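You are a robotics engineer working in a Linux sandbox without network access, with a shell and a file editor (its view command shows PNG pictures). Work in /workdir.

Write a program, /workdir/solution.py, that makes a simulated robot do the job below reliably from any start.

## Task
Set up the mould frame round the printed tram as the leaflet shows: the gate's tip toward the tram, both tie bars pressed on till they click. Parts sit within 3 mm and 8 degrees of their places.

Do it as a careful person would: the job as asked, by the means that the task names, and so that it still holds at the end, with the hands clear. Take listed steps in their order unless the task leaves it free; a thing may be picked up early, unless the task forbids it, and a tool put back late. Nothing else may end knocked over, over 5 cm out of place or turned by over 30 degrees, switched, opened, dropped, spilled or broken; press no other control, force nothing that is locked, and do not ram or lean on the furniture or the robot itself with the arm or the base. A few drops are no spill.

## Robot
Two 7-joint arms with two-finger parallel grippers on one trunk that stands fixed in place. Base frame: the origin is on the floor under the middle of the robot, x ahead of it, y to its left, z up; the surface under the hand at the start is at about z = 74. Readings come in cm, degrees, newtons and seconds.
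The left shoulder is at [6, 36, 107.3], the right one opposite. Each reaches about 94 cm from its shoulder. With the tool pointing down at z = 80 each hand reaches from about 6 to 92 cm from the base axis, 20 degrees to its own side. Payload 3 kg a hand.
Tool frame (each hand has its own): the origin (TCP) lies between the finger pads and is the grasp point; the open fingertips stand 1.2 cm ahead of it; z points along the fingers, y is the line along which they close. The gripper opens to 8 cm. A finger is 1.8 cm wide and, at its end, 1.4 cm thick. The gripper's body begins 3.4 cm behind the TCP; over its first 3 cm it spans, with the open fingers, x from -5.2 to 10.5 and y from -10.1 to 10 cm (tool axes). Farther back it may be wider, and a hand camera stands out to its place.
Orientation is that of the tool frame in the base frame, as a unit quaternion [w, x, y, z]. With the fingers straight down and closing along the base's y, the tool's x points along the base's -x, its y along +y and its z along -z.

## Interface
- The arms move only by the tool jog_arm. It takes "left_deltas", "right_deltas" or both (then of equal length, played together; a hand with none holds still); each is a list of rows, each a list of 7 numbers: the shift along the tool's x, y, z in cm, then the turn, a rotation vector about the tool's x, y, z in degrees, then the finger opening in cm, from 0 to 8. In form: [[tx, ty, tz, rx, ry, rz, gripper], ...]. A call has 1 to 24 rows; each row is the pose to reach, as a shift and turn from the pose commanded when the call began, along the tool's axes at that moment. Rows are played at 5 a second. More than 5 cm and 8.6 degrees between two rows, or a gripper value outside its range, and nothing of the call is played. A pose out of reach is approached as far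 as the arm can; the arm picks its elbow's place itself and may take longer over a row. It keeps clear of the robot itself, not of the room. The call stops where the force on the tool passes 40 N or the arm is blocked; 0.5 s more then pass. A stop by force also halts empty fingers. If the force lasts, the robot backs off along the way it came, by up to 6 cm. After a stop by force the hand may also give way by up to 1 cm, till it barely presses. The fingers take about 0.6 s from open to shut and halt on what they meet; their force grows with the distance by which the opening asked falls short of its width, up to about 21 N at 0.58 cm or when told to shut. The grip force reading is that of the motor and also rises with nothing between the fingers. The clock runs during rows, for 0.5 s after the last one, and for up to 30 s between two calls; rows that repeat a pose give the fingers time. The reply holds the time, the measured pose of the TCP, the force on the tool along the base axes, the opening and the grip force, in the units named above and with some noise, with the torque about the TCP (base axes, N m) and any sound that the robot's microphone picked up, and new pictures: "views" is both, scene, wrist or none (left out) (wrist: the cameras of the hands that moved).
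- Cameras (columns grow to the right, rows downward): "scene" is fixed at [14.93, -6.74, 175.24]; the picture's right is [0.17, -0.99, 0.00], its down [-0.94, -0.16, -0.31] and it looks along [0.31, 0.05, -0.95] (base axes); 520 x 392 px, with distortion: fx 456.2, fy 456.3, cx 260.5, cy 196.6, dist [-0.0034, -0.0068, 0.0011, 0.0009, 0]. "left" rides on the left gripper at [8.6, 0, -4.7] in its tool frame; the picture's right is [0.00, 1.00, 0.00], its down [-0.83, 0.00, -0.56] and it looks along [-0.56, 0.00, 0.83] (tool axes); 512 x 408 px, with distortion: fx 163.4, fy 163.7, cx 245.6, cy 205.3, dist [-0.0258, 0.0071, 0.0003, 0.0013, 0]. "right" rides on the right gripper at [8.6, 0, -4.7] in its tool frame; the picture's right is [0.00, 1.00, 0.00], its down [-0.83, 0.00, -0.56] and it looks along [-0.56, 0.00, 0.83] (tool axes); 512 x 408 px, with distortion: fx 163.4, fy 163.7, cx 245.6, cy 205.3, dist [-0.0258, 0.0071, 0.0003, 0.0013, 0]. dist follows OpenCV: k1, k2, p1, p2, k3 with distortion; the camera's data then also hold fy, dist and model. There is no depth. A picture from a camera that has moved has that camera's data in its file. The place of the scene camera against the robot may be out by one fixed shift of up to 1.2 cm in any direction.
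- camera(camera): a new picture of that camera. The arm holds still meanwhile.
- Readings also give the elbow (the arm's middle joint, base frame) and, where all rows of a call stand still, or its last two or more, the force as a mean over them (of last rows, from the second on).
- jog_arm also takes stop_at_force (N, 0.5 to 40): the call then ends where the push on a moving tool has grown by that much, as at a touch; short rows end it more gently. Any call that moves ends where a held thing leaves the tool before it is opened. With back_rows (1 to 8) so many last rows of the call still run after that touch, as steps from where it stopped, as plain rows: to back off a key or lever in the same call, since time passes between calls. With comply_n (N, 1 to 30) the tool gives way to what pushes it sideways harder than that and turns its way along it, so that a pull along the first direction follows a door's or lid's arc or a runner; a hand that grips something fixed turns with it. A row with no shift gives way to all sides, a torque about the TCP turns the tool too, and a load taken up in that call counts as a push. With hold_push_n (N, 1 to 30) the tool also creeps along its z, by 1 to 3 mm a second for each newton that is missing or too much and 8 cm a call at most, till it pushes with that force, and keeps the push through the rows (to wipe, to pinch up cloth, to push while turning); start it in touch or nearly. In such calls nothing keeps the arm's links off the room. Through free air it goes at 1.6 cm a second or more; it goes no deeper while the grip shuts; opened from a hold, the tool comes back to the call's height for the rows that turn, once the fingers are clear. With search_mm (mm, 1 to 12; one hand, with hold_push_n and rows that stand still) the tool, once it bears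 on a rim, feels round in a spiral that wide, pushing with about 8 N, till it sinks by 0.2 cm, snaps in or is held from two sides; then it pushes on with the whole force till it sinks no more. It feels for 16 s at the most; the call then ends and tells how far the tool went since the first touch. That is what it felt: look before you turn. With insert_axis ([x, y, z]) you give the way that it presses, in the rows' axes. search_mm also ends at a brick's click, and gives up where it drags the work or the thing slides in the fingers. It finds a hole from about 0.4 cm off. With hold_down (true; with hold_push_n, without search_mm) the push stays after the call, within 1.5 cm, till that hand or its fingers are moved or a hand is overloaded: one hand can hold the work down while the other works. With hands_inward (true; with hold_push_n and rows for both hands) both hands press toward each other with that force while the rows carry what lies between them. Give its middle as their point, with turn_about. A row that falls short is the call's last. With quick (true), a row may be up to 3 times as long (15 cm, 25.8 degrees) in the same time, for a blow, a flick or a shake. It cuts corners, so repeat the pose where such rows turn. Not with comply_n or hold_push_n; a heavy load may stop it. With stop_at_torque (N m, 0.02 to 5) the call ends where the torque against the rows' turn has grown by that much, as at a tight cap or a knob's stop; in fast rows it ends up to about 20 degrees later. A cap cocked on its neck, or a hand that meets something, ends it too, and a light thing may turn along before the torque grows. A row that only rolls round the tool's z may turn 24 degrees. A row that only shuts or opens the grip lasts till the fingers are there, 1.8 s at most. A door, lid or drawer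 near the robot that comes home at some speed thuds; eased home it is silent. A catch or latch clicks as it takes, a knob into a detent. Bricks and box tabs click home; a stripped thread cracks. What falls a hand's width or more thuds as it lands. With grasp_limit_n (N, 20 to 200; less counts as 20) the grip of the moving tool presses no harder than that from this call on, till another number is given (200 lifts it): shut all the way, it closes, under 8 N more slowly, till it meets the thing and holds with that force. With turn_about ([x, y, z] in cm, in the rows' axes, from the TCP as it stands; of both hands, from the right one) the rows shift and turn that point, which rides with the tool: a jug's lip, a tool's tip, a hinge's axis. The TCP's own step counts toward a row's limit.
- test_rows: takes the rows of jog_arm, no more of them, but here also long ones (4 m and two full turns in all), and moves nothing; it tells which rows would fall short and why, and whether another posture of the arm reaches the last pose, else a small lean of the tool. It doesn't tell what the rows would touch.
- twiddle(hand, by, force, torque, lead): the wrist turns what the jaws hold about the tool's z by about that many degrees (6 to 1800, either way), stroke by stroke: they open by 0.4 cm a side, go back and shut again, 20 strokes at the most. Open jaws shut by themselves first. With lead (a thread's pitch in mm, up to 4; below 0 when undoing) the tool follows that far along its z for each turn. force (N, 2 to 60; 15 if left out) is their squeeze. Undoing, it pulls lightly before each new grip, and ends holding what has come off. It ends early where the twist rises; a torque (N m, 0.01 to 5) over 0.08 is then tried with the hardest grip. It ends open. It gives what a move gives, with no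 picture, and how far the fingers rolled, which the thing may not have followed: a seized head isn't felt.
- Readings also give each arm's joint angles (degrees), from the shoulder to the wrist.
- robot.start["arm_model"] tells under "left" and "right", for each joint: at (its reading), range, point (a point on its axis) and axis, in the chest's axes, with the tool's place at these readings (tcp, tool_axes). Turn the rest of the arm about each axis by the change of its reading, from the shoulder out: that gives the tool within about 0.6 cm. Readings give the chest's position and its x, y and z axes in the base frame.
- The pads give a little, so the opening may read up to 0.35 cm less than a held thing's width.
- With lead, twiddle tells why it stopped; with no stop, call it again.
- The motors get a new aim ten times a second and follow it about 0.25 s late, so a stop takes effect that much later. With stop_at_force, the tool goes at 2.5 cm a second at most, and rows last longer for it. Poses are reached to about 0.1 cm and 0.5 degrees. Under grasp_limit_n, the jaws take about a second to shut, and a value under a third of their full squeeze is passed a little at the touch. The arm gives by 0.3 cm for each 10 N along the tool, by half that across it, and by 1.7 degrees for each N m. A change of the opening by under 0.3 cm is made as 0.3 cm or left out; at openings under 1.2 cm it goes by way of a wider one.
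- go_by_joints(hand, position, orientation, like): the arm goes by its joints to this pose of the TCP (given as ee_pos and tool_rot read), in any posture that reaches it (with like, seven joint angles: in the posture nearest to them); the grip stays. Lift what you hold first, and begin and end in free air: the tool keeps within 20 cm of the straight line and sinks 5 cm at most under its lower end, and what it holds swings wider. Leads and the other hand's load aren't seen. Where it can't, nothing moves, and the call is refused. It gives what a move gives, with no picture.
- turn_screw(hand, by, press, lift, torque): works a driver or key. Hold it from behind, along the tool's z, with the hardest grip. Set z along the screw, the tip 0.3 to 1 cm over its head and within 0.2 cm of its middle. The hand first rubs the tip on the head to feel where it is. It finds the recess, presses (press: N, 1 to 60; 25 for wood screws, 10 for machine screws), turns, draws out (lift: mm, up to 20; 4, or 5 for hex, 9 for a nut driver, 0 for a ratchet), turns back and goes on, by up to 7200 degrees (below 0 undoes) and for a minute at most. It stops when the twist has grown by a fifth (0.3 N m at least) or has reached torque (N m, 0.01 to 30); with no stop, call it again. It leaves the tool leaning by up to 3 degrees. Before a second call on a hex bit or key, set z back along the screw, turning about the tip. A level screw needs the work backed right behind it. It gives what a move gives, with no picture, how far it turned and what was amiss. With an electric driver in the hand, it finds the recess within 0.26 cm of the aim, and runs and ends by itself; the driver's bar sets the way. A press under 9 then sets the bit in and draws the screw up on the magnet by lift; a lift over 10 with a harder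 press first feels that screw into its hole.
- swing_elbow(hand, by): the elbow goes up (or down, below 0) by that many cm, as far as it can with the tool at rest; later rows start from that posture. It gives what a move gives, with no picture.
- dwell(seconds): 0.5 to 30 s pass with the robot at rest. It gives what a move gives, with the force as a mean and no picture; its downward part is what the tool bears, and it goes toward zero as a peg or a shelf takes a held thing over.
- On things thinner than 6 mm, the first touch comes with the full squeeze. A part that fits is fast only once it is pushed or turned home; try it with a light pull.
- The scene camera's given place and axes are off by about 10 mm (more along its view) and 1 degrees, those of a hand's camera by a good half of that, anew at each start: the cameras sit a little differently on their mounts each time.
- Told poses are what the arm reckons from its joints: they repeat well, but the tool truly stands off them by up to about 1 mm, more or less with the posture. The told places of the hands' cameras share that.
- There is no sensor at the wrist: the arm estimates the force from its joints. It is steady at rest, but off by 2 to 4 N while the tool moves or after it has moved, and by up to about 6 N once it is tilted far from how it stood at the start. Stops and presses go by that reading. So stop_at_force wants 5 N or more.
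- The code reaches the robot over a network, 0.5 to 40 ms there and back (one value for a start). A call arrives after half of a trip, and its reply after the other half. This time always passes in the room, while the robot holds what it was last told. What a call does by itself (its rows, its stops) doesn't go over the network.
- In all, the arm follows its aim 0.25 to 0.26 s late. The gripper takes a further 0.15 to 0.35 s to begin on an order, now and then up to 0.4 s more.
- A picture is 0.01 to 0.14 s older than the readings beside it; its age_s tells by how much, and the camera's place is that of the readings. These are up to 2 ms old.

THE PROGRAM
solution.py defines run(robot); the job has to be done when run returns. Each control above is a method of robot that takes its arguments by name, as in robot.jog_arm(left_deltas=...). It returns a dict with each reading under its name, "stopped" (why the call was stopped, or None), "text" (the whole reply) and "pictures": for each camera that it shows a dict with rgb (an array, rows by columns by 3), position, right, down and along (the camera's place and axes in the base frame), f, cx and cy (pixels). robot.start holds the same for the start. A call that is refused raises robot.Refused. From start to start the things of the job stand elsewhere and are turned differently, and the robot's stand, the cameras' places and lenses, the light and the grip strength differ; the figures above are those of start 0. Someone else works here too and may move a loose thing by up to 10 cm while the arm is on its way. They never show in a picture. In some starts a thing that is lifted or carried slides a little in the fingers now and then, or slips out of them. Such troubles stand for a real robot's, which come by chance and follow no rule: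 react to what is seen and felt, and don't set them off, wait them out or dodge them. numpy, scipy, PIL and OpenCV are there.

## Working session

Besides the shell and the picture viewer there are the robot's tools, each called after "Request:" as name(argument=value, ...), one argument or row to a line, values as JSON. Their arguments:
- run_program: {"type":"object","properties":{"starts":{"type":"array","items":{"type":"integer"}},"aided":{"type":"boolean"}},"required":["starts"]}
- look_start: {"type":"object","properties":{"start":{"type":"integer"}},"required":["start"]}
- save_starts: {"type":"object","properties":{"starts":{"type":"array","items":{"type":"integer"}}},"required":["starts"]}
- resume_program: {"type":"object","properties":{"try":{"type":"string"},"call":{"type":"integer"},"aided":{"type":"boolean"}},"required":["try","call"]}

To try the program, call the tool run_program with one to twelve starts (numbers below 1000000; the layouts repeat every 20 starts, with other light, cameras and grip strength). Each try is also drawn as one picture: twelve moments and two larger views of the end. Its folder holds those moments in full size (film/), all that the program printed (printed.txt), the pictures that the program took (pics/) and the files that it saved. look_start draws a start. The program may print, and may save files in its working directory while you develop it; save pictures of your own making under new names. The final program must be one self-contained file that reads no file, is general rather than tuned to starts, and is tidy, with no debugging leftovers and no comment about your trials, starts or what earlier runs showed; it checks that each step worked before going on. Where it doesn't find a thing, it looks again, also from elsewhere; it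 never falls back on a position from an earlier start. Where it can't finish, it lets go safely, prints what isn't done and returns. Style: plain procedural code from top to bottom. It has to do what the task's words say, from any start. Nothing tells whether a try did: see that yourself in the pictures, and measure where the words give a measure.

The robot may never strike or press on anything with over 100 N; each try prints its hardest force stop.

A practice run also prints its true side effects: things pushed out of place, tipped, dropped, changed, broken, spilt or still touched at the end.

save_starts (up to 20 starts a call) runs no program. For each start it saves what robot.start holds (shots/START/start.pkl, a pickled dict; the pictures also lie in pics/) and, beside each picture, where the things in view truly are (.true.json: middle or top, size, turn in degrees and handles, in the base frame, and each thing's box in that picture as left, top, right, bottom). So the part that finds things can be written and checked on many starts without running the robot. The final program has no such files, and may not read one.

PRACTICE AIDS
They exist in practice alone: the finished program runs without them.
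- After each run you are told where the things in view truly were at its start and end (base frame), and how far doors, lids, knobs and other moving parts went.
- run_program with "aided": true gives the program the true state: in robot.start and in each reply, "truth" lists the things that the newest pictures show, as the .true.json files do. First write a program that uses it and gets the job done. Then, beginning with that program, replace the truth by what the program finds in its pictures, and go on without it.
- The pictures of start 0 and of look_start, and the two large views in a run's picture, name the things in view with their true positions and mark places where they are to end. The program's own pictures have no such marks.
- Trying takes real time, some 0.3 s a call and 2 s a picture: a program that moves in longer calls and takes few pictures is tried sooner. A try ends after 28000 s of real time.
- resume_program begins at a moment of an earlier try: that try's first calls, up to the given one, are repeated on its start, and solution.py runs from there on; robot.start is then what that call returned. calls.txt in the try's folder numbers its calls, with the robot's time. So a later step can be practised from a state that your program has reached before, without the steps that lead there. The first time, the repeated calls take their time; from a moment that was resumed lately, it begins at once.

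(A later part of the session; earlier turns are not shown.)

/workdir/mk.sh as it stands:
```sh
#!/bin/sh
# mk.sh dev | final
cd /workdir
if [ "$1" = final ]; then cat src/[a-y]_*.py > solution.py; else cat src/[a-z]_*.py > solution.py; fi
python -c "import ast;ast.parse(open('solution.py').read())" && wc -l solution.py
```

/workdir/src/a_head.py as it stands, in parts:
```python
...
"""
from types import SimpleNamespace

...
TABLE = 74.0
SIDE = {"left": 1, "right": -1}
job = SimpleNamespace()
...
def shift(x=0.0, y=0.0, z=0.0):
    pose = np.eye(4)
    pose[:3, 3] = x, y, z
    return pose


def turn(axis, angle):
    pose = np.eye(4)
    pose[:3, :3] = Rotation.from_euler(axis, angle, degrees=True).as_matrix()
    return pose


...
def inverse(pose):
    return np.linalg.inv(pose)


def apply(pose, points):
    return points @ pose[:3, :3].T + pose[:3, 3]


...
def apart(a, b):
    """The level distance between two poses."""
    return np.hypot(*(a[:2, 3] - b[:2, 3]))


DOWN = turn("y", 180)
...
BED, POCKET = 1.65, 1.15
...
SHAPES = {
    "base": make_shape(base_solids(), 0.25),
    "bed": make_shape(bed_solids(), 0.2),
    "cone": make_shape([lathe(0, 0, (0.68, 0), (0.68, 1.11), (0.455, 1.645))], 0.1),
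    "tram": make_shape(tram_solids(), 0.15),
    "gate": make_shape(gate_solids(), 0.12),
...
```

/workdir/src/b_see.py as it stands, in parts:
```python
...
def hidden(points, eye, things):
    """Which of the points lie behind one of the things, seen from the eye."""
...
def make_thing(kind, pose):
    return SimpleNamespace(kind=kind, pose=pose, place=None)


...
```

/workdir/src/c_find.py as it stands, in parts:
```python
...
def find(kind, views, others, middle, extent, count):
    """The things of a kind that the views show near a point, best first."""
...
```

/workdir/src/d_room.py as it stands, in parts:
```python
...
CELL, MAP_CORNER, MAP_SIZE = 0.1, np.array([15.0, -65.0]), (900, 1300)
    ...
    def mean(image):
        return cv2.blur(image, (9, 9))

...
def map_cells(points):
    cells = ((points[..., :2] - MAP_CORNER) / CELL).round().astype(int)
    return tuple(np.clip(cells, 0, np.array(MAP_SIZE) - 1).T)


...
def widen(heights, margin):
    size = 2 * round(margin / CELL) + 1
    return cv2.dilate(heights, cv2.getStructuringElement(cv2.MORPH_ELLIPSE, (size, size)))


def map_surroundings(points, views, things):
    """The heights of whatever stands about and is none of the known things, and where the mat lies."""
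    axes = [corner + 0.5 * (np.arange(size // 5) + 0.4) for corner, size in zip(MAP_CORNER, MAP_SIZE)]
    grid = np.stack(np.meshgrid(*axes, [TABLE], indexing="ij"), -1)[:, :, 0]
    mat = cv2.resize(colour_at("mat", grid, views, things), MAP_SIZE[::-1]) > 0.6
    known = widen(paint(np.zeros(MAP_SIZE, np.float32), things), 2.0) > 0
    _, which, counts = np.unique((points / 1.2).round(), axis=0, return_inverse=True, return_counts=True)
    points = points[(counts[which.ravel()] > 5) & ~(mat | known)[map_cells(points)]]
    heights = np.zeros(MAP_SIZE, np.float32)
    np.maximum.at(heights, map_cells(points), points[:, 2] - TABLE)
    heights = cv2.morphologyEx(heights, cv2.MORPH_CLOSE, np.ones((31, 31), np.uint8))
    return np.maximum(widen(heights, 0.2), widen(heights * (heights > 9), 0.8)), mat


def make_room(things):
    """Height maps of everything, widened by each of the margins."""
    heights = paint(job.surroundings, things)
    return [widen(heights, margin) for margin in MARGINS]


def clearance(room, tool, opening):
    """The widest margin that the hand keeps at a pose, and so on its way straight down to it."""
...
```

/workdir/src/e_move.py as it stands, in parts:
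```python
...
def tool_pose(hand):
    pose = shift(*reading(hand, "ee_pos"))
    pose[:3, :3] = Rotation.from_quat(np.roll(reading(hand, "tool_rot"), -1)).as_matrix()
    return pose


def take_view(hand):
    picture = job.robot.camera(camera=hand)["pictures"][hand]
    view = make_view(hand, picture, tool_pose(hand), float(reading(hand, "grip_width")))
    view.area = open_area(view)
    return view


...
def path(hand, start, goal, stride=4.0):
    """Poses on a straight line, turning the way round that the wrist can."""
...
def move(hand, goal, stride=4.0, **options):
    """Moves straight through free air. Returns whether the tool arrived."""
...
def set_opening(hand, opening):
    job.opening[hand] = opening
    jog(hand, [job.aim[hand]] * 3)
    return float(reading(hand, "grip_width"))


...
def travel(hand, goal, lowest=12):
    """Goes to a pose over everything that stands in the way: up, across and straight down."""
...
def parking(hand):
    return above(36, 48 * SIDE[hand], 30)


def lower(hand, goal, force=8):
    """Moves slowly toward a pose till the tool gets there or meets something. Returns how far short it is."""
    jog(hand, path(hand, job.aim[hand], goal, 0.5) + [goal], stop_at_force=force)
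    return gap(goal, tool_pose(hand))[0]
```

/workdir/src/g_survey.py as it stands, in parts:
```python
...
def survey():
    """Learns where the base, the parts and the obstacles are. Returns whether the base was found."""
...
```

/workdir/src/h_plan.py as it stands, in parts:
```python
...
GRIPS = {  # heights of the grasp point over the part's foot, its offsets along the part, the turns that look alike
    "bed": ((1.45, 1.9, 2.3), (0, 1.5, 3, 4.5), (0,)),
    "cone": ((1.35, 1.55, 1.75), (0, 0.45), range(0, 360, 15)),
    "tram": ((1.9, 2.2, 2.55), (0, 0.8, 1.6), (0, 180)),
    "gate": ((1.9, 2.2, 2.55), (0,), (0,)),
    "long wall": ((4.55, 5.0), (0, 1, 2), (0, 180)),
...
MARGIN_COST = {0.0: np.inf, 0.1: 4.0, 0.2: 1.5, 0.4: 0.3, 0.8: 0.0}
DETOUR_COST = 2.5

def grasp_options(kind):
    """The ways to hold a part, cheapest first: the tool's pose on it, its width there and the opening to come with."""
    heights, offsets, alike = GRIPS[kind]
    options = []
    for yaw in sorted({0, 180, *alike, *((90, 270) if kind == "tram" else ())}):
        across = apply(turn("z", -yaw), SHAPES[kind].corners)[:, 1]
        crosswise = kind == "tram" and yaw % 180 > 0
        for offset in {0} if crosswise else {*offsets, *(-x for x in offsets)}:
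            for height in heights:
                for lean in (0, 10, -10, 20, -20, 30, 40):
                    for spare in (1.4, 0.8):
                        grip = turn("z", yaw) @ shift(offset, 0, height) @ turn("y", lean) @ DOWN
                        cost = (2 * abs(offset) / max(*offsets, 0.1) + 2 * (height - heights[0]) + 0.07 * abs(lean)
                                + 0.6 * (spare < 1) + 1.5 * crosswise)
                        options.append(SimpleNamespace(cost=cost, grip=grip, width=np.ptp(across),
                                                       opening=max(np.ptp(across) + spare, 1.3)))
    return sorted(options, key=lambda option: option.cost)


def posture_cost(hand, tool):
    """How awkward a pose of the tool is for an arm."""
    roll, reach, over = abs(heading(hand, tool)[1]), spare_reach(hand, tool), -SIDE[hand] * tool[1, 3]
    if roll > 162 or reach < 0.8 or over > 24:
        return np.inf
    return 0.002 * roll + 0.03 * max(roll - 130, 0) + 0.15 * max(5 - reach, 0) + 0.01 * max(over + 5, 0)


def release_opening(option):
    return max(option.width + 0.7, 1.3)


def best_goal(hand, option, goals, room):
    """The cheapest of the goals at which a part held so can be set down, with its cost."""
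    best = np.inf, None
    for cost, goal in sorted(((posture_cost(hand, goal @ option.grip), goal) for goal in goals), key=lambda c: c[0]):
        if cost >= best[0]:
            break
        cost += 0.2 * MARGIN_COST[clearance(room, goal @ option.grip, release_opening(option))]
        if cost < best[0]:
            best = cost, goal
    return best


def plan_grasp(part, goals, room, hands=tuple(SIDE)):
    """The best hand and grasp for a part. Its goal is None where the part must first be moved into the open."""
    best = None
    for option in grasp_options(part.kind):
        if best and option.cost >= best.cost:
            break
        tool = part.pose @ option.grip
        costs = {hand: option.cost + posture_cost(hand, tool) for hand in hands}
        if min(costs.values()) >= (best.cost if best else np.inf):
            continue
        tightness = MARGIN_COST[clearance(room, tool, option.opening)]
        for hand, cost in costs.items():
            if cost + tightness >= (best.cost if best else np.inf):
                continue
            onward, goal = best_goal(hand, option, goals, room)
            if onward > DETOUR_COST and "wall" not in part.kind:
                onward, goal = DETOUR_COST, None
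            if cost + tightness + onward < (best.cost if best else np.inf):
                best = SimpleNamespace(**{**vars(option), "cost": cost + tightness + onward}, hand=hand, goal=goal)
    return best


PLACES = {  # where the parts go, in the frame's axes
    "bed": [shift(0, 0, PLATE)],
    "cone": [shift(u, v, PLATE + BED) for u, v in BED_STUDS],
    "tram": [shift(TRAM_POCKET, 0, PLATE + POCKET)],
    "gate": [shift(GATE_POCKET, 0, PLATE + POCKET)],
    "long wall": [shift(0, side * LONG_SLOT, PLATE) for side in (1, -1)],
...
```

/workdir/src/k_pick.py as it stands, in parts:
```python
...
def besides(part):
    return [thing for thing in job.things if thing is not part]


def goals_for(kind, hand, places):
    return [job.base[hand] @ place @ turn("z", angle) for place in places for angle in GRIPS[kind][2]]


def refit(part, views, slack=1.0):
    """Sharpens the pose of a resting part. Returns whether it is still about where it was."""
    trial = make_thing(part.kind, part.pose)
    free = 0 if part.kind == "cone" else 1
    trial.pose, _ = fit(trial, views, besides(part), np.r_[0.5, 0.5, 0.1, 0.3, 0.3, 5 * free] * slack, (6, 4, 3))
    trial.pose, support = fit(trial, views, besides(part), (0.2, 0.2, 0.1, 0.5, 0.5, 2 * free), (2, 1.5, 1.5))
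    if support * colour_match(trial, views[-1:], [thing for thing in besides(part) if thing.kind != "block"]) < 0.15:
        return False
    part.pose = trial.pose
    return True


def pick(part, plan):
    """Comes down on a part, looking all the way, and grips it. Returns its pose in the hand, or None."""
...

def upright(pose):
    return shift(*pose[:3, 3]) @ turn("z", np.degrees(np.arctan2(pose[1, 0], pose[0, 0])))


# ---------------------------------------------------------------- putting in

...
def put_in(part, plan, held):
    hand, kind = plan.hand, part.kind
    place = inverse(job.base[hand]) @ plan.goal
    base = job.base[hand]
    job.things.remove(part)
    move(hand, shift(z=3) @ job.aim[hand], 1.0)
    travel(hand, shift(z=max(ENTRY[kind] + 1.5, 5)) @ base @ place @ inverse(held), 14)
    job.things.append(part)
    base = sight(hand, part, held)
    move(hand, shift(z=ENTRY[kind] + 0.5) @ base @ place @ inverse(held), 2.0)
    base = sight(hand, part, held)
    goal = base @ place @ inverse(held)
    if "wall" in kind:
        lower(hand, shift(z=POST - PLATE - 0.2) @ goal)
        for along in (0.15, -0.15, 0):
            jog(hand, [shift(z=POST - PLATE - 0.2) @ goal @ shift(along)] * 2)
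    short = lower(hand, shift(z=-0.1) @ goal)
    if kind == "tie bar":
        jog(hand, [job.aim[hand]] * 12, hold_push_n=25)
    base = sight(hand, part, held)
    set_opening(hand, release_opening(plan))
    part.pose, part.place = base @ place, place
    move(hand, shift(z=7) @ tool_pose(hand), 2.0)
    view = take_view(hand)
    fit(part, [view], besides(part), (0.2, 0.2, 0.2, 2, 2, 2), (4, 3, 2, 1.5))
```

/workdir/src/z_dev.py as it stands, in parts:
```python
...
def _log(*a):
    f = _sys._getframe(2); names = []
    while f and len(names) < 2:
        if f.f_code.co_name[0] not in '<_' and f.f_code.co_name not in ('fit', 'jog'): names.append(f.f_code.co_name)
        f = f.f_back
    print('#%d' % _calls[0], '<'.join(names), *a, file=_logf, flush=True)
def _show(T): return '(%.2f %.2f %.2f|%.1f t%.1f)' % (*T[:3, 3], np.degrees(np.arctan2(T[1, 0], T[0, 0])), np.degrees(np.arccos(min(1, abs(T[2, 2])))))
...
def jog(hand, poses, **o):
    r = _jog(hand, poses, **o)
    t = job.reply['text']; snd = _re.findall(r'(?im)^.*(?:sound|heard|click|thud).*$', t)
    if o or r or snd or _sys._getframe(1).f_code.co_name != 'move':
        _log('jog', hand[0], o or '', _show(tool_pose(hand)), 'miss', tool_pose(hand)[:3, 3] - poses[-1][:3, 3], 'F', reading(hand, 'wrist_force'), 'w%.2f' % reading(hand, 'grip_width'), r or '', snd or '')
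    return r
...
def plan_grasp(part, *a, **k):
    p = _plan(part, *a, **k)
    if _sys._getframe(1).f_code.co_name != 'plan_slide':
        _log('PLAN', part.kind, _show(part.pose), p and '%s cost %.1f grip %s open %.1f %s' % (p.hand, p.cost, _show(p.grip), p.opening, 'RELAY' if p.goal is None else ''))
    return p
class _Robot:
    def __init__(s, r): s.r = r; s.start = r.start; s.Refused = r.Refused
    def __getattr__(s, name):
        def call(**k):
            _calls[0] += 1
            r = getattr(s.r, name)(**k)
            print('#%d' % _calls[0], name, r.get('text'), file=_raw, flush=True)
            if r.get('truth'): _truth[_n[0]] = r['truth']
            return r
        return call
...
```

View /workdir/v/a.png

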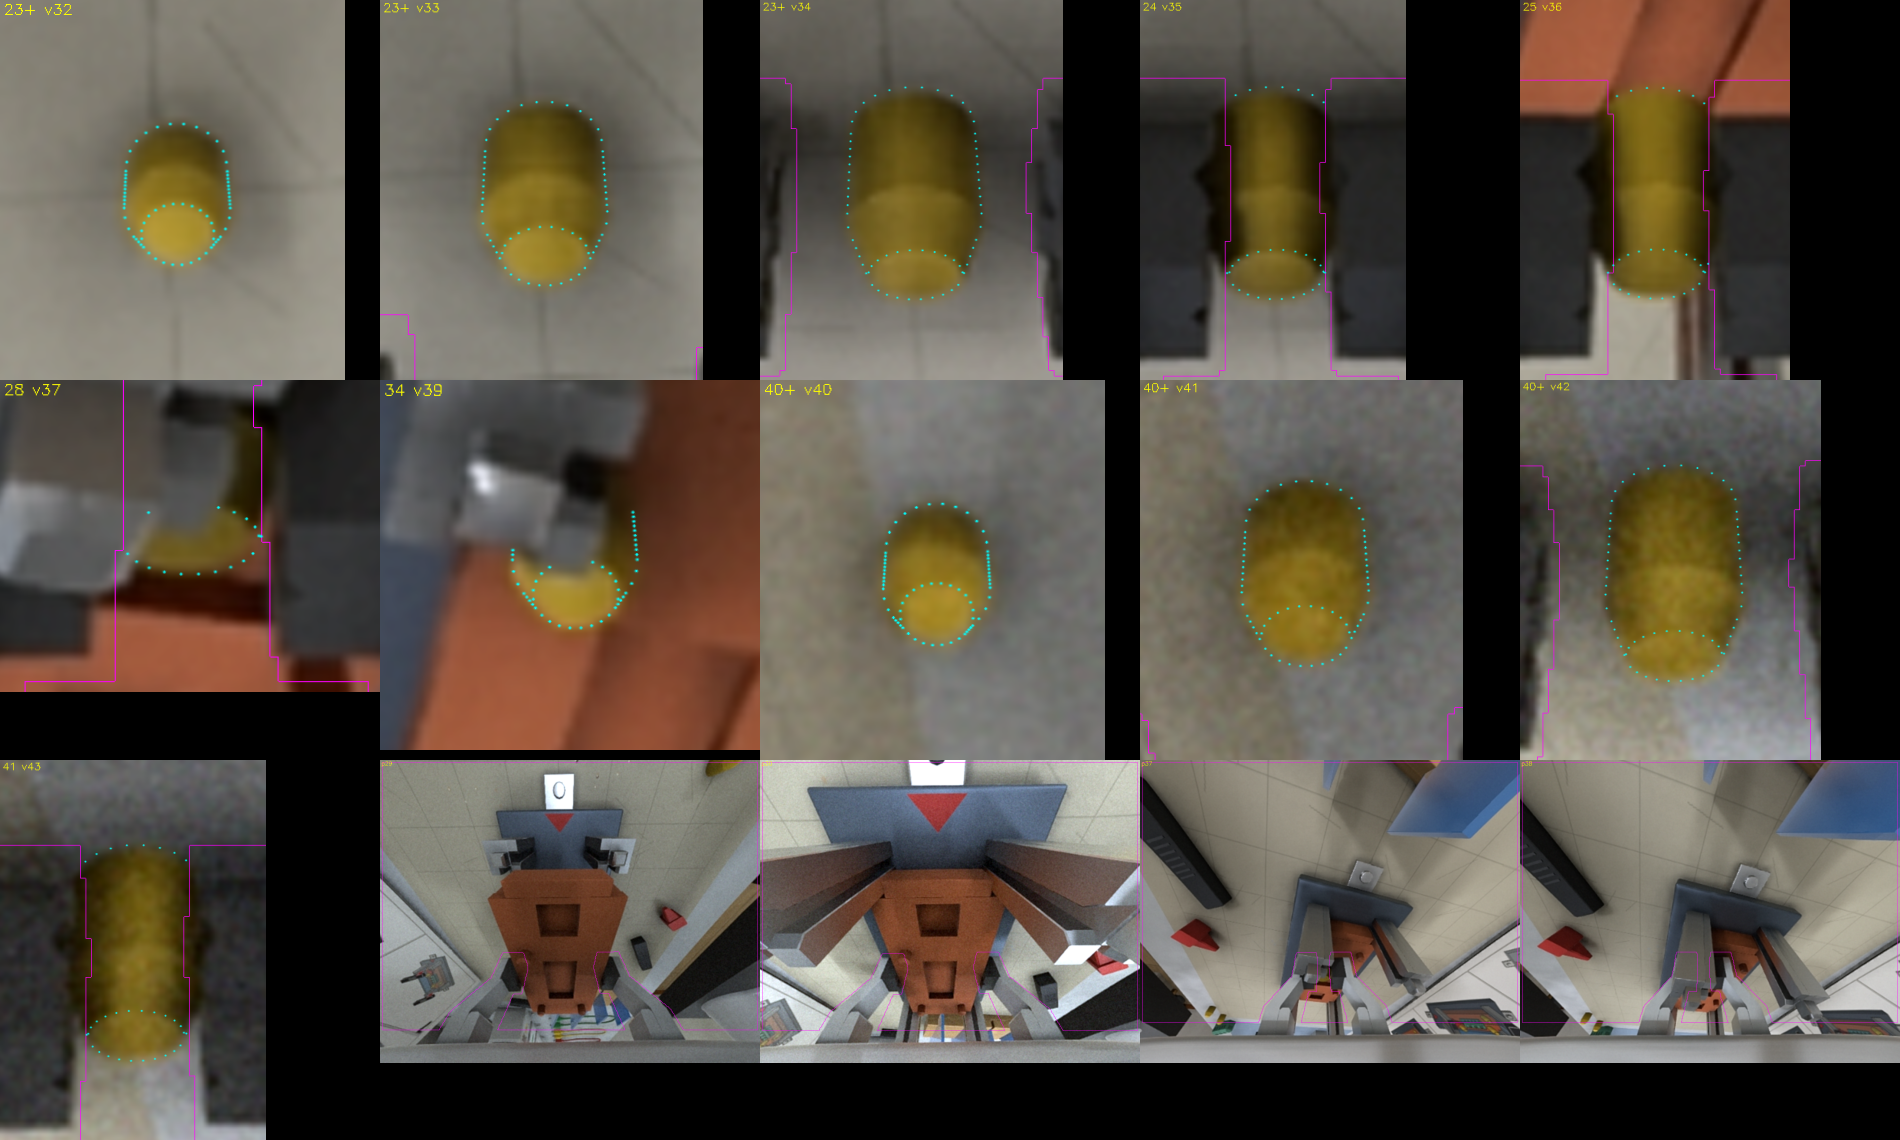

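```bash
cd /workdir/src && python - <<'EOF'
s=open('h_plan.py').read()
a=s.index('def release_opening'); b=s.index('PLACES = {')
s=s[:a]+'''def release_opening(option):
    return max(option.width + 0.7, 1.3)


def sight_cost(kind, pose, grip):
    """How much of a part the base would hide from the camera of the hand that holds it."""
    eye = apply(pose @ grip, np.array([8.6, 0, -4.7]))
    return 1.5 * hidden(apply(shift(z=0.7) @ pose, SHAPES[kind].corners[::3]), eye, job.things[:1]).mean()


def best_goal(kind, hand, option, goals, room, limit):
    """The cheapest of the goals at which a part held so can be set down, with its cost."""
    best = limit, None
    for cost, goal in sorted(((posture_cost(hand, goal @ option.grip), goal) for goal in goals), key=lambda c: c[0]):
        if cost < best[0]:
            cost += 0.2 * MARGIN_COST[clearance(room, goal @ option.grip, release_opening(option))]
        if cost < best[0]:
            cost += sight_cost(kind, goal, option.grip)
        if cost < best[0]:
            best = cost, goal
    return best


def plan_grasp(part, places, room, limit):
    """The best hand and grasp for a part, if one costs less than the limit.
    Its goal is None where the part must first be set down in the open."""
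    goals = [job.things[0].pose @ place @ turn("z", angle) for place in places for angle in GRIPS[part.kind][2]]
    best = None
    for option in grasp_options(part.kind):
        if option.cost >= limit:
            break
        tool = part.pose @ option.grip
        costs = {hand: option.cost + posture_cost(hand, tool) for hand in SIDE}
        if min(costs.values()) >= limit:
            continue
        extra = MARGIN_COST[clearance(room, tool, option.opening)]
        if min(costs.values()) + extra >= limit:
            continue
        extra += sight_cost(part.kind, part.pose, option.grip)
        for hand, cost in costs.items():
            detour = np.inf if "wall" in part.kind else DETOUR_COST
            onward, goal = best_goal(part.kind, hand, option, goals, room, min(detour, limit - cost - extra + 0.01))
            if cost + extra + onward < limit:
                limit = cost + extra + onward
                best = SimpleNamespace(**{**vars(option), "cost": limit}, hand=hand, goal=goal)
    return best


def plan_slide(part, places, room):
    """A way to slide a part, under the closed fingertips, to where it can be grasped."""
    outline = apply(part.pose, SHAPES[part.kind].skin)
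    middle = outline.mean(0) if part.kind != "gate" else part.pose[:3, 3]
    slides = []
    for distance in (2, 3.5, 5, 7, 9.5, 12, 15):
        for angle in np.radians(np.arange(0, 360, 22.5)):
            step = distance * np.array([np.cos(angle), np.sin(angle), 0])
            touching = [np.count_nonzero(room[0][map_cells(outline + step * share)])
                        for share in np.linspace(0, 1, int(distance / 0.4))]
            if max(np.diff(touching)) > 0 or room[-1][map_cells(outline + step)].any():
                continue
            if job.mat[map_cells(middle + step)]:
                plan = plan_grasp(make_thing(part.kind, shift(*step) @ upright(part.pose)), places, room, 3.2)
                if plan:
                    slides.append((plan.cost + 0.25 * distance, step))
        if slides and min(cost for cost, _ in slides) < 0.25 * distance + 0.8:
            break
    top = shift(*middle[:2], part.pose[2, 3] + (BED if part.kind == "bed" else SHAPES[part.kind].high[2]))
    for _, step in sorted(slides, key=lambda slide: slide[0]):
        presses = []
        for lean in (0, 15, 30, -15):
            for yaw in range(0, 360, 15):
                tool = top @ turn("z", yaw) @ turn("y", lean) @ DOWN @ shift(-0.9 * np.sign(lean), 0, -1.2)
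                way = [shift(*step * share) @ tool for share in np.linspace(0, 1, 8)]
                cost, hand = min((max(posture_cost(hand, way[0]), posture_cost(hand, way[-1])), hand) for hand in SIDE)
                for pose in way:
                    cost = max(cost, MARGIN_COST[clearance(room, pose, 0)]) if cost < np.inf else cost
                presses.append(SimpleNamespace(cost=cost + 0.07 * abs(lean), hand=hand, tool=tool, step=step))
        press = min(presses, key=lambda option: option.cost)
        if press.cost < 5:
            return press
    return None


def open_spot(part, hand, option, places, room):
    """A pose on the bare mat to which a held part can be taken, and from which it can go to its place."""
    free = cv2.distanceTransform((job.mat & (room[0] == 0)).astype(np.uint8), cv2.DIST_L2, 5)[::20, ::20] * CELL
    best = np.inf, None
    for cell in np.argsort(-free, axis=None)[:16]:
        x, y = MAP_CORNER + np.array(np.unravel_index(cell, free.shape)) * 20 * CELL
        for yaw in range(0, 360, 45):
            pose = shift(x, y, TABLE) @ turn("z", yaw)
            cost = posture_cost(hand, pose @ option.grip) - 0.1 * free.flat[cell]
            if cost < best[0] and not room[-1][map_cells(apply(pose, SHAPES[part.kind].skin))].any():
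                cost += MARGIN_COST[clearance(room, pose @ option.grip, option.opening)]
                plan = plan_grasp(make_thing(part.kind, pose), places, room, min(best[0] - cost, DETOUR_COST))
                if plan:
                    best = cost + plan.cost, pose
    return best[1]


def upright(pose):
    return shift(*pose[:3, 3]) @ turn("z", np.degrees(np.arctan2(pose[1, 0], pose[0, 0])))


'''+s[b:]
s=s.replace("def grasp_options(kind):","@functools.cache\ndef grasp_options(kind):")
open('h_plan.py','w').write(s)
s=open('a_head.py').read()
s=s.replace("from types import","import functools\nfrom types import")
open('a_head.py','w').write(s)
s=open('d_room.py').read()
s=s.replace('''    return np.maximum(widen(heights, 0.2), widen(heights * (heights > 9), 0.8)), mat
''','''    patches, _ = ndimage.label(cv2.erode(mat.astype(np.uint8), np.ones((11, 11), np.uint8)))
    largest = patches == np.argmax(np.bincount(patches.ravel())[1:]) + 1
    mat = cv2.fillConvexPoly(np.zeros(MAP_SIZE, np.uint8), cv2.convexHull(cv2.findNonZero(largest.astype(np.uint8))), 1)
    return np.maximum(widen(heights, 0.2), widen(heights * (heights > 9), 0.8)), mat > 0
''')
open('d_room.py','w').write(s)

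s=open('k_pick.py').read()
a=s.index('def goals_for'); b=s.index('def refit')
s=s[:a]+s[b:]
a=s.index('def upright'); b=s.index('# ---------------------------------------------------------------- putting in')
s=s[:a]+'''def slide(part, press):
    """Presses the closed fingertips on a part and slides it over the table."""
    hand = press.hand
    job.opening[hand] = 0
    if not travel(hand, shift(z=6) @ press.tool):
        return False
    before = part.pose
    if not refit(part, [take_view(hand)]) or apart(before, part.pose) > 0.6:
        return False
    tool = shift(*(part.pose - before)[:2, 3]) @ press.tool
    move(hand, shift(z=1) @ tool)
    lower(hand, shift(z=-0.9) @ tool, 6)
    start = shift(z=-0.2) @ tool_pose(hand)
    jog(hand, [start] * 2 + path(hand, start, shift(*press.step) @ start, 0.6))
    move(hand, shift(z=8) @ job.aim[hand])
    part.pose = shift(*press.step) @ part.pose
    return False


def set_down(part, plan, held, places):
    hand = plan.hand
    spot = open_spot(part, hand, plan, places, make_room(job.things))
    travel(hand, shift(z=1) @ spot @ inverse(held), 14)
    lower(hand, shift(z=-0.1) @ spot @ inverse(held), 6)
    set_opening(hand, plan.opening)
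    part.pose = spot
    job.things.append(part)


'''+s[b:]
s=s.replace('''    place = inverse(job.base[hand]) @ plan.goal
    base = job.base[hand]
    job.things.remove(part)
    move(hand, shift(z=3) @ job.aim[hand], 1.0)
''','''    place = inverse(job.things[0].pose) @ plan.goal
    base = job.base[hand]
''')
s=s.replace('''    if kind == "tie bar":
        jog(hand, [job.aim[hand]] * 12, hold_push_n=25)
''','''    if kind == "tie bar":
        jog(hand, [job.aim[hand]] * 12, hold_push_n=25)
    elif short > 0.3:
        jog(hand, [job.aim[hand]] * 5, hold_push_n=10, search_mm=2.5)
''')
open('k_pick.py','w').write(s)
EOF
cat > y_run.py <<'EOF'
def run(robot):
    job.robot, job.reply = robot, robot.start
    job.aim = {hand: tool_pose(hand) for hand in SIDE}
    job.opening = {hand: 8.0 for hand in SIDE}
    job.mount = {hand: np.eye(4) for hand in SIDE}
    job.base, job.things, job.surroundings = {}, [], np.zeros(MAP_SIZE, np.float32)
    survey()
    for kind, places in PLACES.items():
        for place in places:
            for attempt in range(5):
                loose = [thing for thing in job.things if thing.kind == kind and thing.place is None]
                plans = [(plan_grasp(part, [place], make_room(besides(part)), 6), part) for part in loose]
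                plan, part = min(plans, key=lambda p: p[0].cost if p[0] else np.inf)
                if plan is None:
                    plan = plan_slide(part, [place], make_room(besides(part)))
                    slide(part, plan)
                else:
                    held = pick(part, plan)
                    if held is not None:
                        job.things = besides(part)
                        move(plan.hand, shift(z=3) @ job.aim[plan.hand], 1.0)
                        if plan.goal is None:
                            set_down(part, plan, held, [place])
                            continue
                        put_in(part, plan, held)
                        break
                    set_opening(plan.hand, plan.opening)
                move(plan.hand, shift(z=TABLE + 22 - job.aim[plan.hand][2, 3]) @ job.aim[plan.hand])
                found = find(kind, [take_view(plan.hand)], besides(part), part.pose[:2, 3], 14, 1)
                if found:
                    part.pose = found[0].pose
    for hand in SIDE:
        travel(hand, parking(hand), 24)
EOF
python - <<'EOF'
s=open('z_dev.py').read()
s=s.replace("if _sys._getframe(1).f_code.co_name != 'plan_slide':","if _sys._getframe(1).f_code.co_name not in ('plan_slide', 'open_spot'):")
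s=s.replace("class _Robot:","""_slide = plan_slide
def plan_slide(part, *a, **k):
    t = _tm.process_time(); p = _slide(part, *a, **k)
    _log('SLIDE', part.kind, _show(part.pose), p and '%s cost %.1f tool %s step %s' % (p.hand, p.cost, _show(p.tool), p.step), '%.1fs' % (_tm.process_time() - t))
    return p
class _Robot:""")
s=s.replace("""snd = _re.findall(r'(?im)^.*(?:sound|heard|click|thud).*$', t)""","""snd = [l for l in t.split('\\n') if not _re.match(r'time|left_|right_|chest|stopped', l) and l.strip()]""")
s=s.replace("r or '', snd or '')","(r or '')[:90], snd or '')")
open('z_dev.py','w').write(s)
EOF
cd /workdir && ./mk.sh dev; tail -25 runs/011_start5/raw.txt | cut -c1-200
```

```text
1148 solution.py
chest axes: [[1.0, 0.0, 0.0001], [0.0, 1.0, 0.0], [-0.0001, 0.0, 1.0]]
#113 camera taken
#114 jog_arm time: 152.6
left_ee_pos: [36.01, 47.98, 104.02]
left_tool_rot: [-0.003, 0.002, 1.0, 0.0]
left_wrist_force: [-0.2, 0.4, -0.5]
left_mean force: [-0.26, 0.35, -0.54]
left_wrist_torque: [0.11, 0.04, -0.06]
left_grip_width: 2.04
left_grasp_force: 0.1
left_joint angles: [-72.6, -56.7, 46.8, 156.9, 39.1, 73.9, -55.4]
left_elbow: [4.8, 11.99, 129.4]
right_ee_pos: [34.14, -17.84, 75.42]
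right_tool_rot: [0.0, -0.653, 0.758, 0.0]
right_wrist_force: [0.6, -0.4, 0.7]
right_mean force: [0.7, -0.48, 0.93]
right_wrist_torque: [-0.28, 0.11, 0.04]
right_grip_width: 1.26
right_grasp_force: 42.5
right_joint angles: [5.5, 20.6, 12.9, 157.6, -63.4, 5.0, -0.5]
right_elbow: [24.4, -32.42, 134.02]
right joints allow a turn about the tool's z of: [220.0, -220.0]
chest position: [0.02, -0.0, 107.32]
chest axes: [[1.0, 0.0, 0.0], [0.0, 1.0, 0.0], [0.0, 0.0, 1.0]]
#115 camera taken
```

Request:
run_program(
  starts=[5,12,10],
  aided=true,
)

```text
start 5: the program ran to its end; ended at 434 s after 368 calls; force stops 4, the hardest at 40 N; side effects: none; picture: runs/012_start5/film.png
truly, at the start (base frame, cm): parting bed middle [55.2, -15.8, 75.1], turned -76.0 degrees; printed tram middle [35.3, -28.1, 75.1], turned 42.0 degrees; pouring gate middle [38.7, 5.8, 74.9], turned 137.0 degrees; locating cone middle [35.5, -22.5, 74.8], turned -78.0 degrees; locating cone middle [34.1, -17.9, 74.8], turned -119.0 degrees; locating cone middle [41.0, -7.6, 74.8], turned 15.0 degrees; long mould wall middle [54.1, 26.0, 77.3], turned -101.0 degrees; long mould wall middle [49.5, 26.8, 77.3], turned -101.0 degrees; short mould wall middle [45.0, 27.7, 77.3], turned -101.0 degrees; short mould wall middle [40.5, 28.6, 77.3], turned -101.0 degrees; tie bar middle [39.2, 14.1, 74.6], turned 29.0 degrees; tie bar middle [62.5, 33.8, 74.6], turned -109.0 degrees; slotted block middle [47.3, 27.3, 74.9], turned -101.0 degrees; green plug middle [55.2, 45.7, 74.7], turned -90.0 degrees; filter housing middle [61.8, -36.5, 76.0], turned -95.0 degrees; dust filter middle [51.8, -30.5, 75.0], turned 90.0 degrees
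truly, at the end (base frame, cm): parting bed middle [52.8, 5.1, 76.3], turned -90.0 degrees; printed tram middle [52.8, 5.7, 77.4], turned 90.0 degrees; locating cone middle [54.6, 9.7, 77.6], turned -28.0 degrees; long mould wall middle [49.7, 5.0, 77.7], turned -90.0 degrees; long mould wall middle [55.9, 5.0, 77.7], turned -90.0 degrees; short mould wall middle [52.8, 12.3, 77.7], turned 0.0 degrees; short mould wall middle [52.8, -2.2, 77.7], turned 0.0 degrees; tie bar middle [52.8, -2.2, 81.1], turned 90.0 degrees; tie bar middle [63.4, 32.1, 74.6], turned -108.0 degrees; green lead middle [43.6, 49.0, 74.3]; filter fan middle [44.8, -37.0, 75.0], turned -78.0 degrees; filter chassis middle [51.8, -52.0, 75.0], turned -90.0 degrees; yellow lead middle [43.5, 64.0, 74.3]; green plug middle [55.2, 45.7, 74.7], turned -90.0 degrees; green plug middle [55.2, 52.3, 74.7], turned -90.0 degrees; yellow plug middle [55.1, 60.7, 74.7], turned -90.0 degrees
solution.py:857: RuntimeWarning: invalid value encountered in scalar add
  if cost + extra + onward < limit:

start 12: the program ran to its end; ended at 519 s after 413 calls; force stops 2, the hardest at 40 N; side effects: none; picture: runs/012_start12/film.png
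truly, at the start (base frame, cm): parting bed middle [59.8, -2.4, 75.1], turned -66.0 degrees; printed tram middle [36.4, 0.8, 75.1], turned 167.0 degrees; pouring gate middle [37.6, -19.4, 74.9], turned 22.0 degrees; locating cone middle [38.4, 11.3, 74.8], turned 81.0 degrees; locating cone middle [60.8, -20.3, 74.8], turned 159.0 degrees; locating cone middle [47.9, -23.2, 74.8], turned -125.0 degrees; long mould wall middle [47.3, 26.0, 77.3], turned -78.0 degrees; long mould wall middle [42.8, 25.0, 77.3], turned -78.0 degrees; short mould wall middle [38.3, 24.0, 77.3], turned -78.0 degrees; short mould wall middle [33.8, 23.0, 77.3], turned -78.0 degrees; tie bar middle [63.1, 30.8, 74.6], turned 94.0 degrees; tie bar middle [39.1, -8.1, 74.6], turned 106.0 degrees; green plug middle [50.2, 45.7, 74.7], turned -90.0 degrees; green plug middle [50.2, 52.3, 74.7], turned -90.0 degrees; green lead middle [38.6, 49.0, 74.3]; yellow plug middle [50.1, 60.7, 74.7], turned -90.0 degrees
truly, at the end (base frame, cm): parting bed middle [47.8, 5.0, 76.3], turned -90.0 degrees; printed tram middle [47.7, 5.6, 77.4], turned 90.0 degrees; pouring gate middle [47.8, 1.0, 77.2], turned -90.0 degrees; locating cone middle [49.6, 2.2, 77.6], turned -57.0 degrees; locating cone middle [49.6, 9.7, 77.6], turned 157.0 degrees; locating cone middle [46.0, 9.7, 77.6], turned -98.0 degrees; long mould wall middle [44.6, 5.0, 77.7], turned -90.0 degrees; long mould wall middle [50.9, 5.0, 77.7], turned -90.0 degrees; short mould wall middle [47.8, 12.2, 77.7], turned 0.0 degrees; short mould wall middle [47.8, -2.2, 77.7], turned -180.0 degrees; tie bar middle [61.9, 27.1, 74.6], turned 96.0 degrees; tie bar middle [47.8, -2.2, 81.1], turned 90.0 degrees; green lead middle [38.6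, 49.0, 74.3]; filter fan middle [39.8, -37.0, 75.0], turned -78.0 degrees; filter chassis middle [46.8, -52.0, 75.0], turned -90.0 degrees; dust filter middle [46.8, -30.5, 75.0], turned 90.0 degrees
solution.py:857: RuntimeWarning: invalid value encountered in scalar add
  if cost + extra + onward < limit:

start 10: the program crashed; ended at 260 s after 211 calls; force stops 0; side effects: none; picture: runs/012_start10/film.png
truly, at the start (base frame, cm): parting bed middle [66.5, -13.5, 75.1], turned 78.0 degrees; printed tram middle [36.3, 0.7, 75.1], turned -134.0 degrees; pouring gate middle [40.5, -28.3, 74.9], turned 99.0 degrees; locating cone middle [44.8, -14.5, 74.8], turned 25.0 degrees; locating cone middle [38.9, -33.3, 74.8], turned -77.0 degrees; locating cone middle [39.1, -16.0, 74.8], turned -161.0 degrees; long mould wall middle [51.4, 17.8, 77.3], turned -75.0 degrees; long mould wall middle [47.0, 16.5, 77.3], turned -75.0 degrees; short mould wall middle [42.5, 15.3, 77.3], turned -75.0 degrees; short mould wall middle [38.1, 14.1, 77.3], turned -75.0 degrees; tie bar middle [58.8, 21.8, 74.6], turned -21.0 degrees; tie bar middle [45.7, 2.8, 74.6], turned 2.0 degrees; slotted block middle [44.7, 15.9, 74.9], turned -75.0 degrees; green plug middle [55.2, 35.7, 74.7], turned -90.0 degrees; green lead middle [43.6, 39.0, 74.3]; green plug middle [55.2, 42.3, 74.7], turned -90.0 degrees
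truly, at the end (base frame, cm): parting bed middle [52.8, -5.0, 76.3], turned -90.0 degrees; printed tram middle [52.9, -4.3, 77.4], turned -90.0 degrees; pouring gate middle [52.9, -8.9, 77.2], turned -90.0 degrees; locating cone middle [54.7, -7.7, 77.6], turned 116.0 degrees; locating cone middle [51.0, -0.3, 77.6], turned -30.0 degrees; locating cone middle [54.6, -0.3, 77.6], turned -144.0 degrees; long mould wall middle [51.4, 17.8, 77.3], turned -75.0 degrees; long mould wall middle [47.0, 16.5, 77.3], turned -75.0 degrees; short mould wall middle [42.5, 15.3, 77.3], turned -75.0 degrees; short mould wall middle [38.1, 14.1, 77.3], turned -75.0 degrees; tie bar middle [58.8, 21.8, 74.6], turned -21.0 degrees; tie bar middle [45.7, 2.8, 74.6], turned 2.0 degrees; slotted block middle [44.7, 15.9, 74.9], turned -75.0 degrees; yellow lead middle [43.6, 54.0, 74.3]; green lead middle [43.6, 39.0, 74.3]; dust filter middle [51.8, -40.5, 75.0], turned 90.0 degrees
solution.py:857: RuntimeWarning: invalid value encountered in scalar add
  if cost + extra + onward < limit:
Traceback (most recent call last):
  File "solution.py", line 1144, in run
    _run(_Robot(robot))
    ~~~~^^^^^^^^^^^^^^^
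  File "solution.py", line 1061, in run
    plan, part = min(plans, key=lambda p: p[0].cost if p[0] else np.inf)
                 ~~~^^^^^^^^^^^^^^^^^^^^^^^^^^^^^^^^^^^^^^^^^^^^^^^^^^^^
ValueError: min() iterable argument is empty
```

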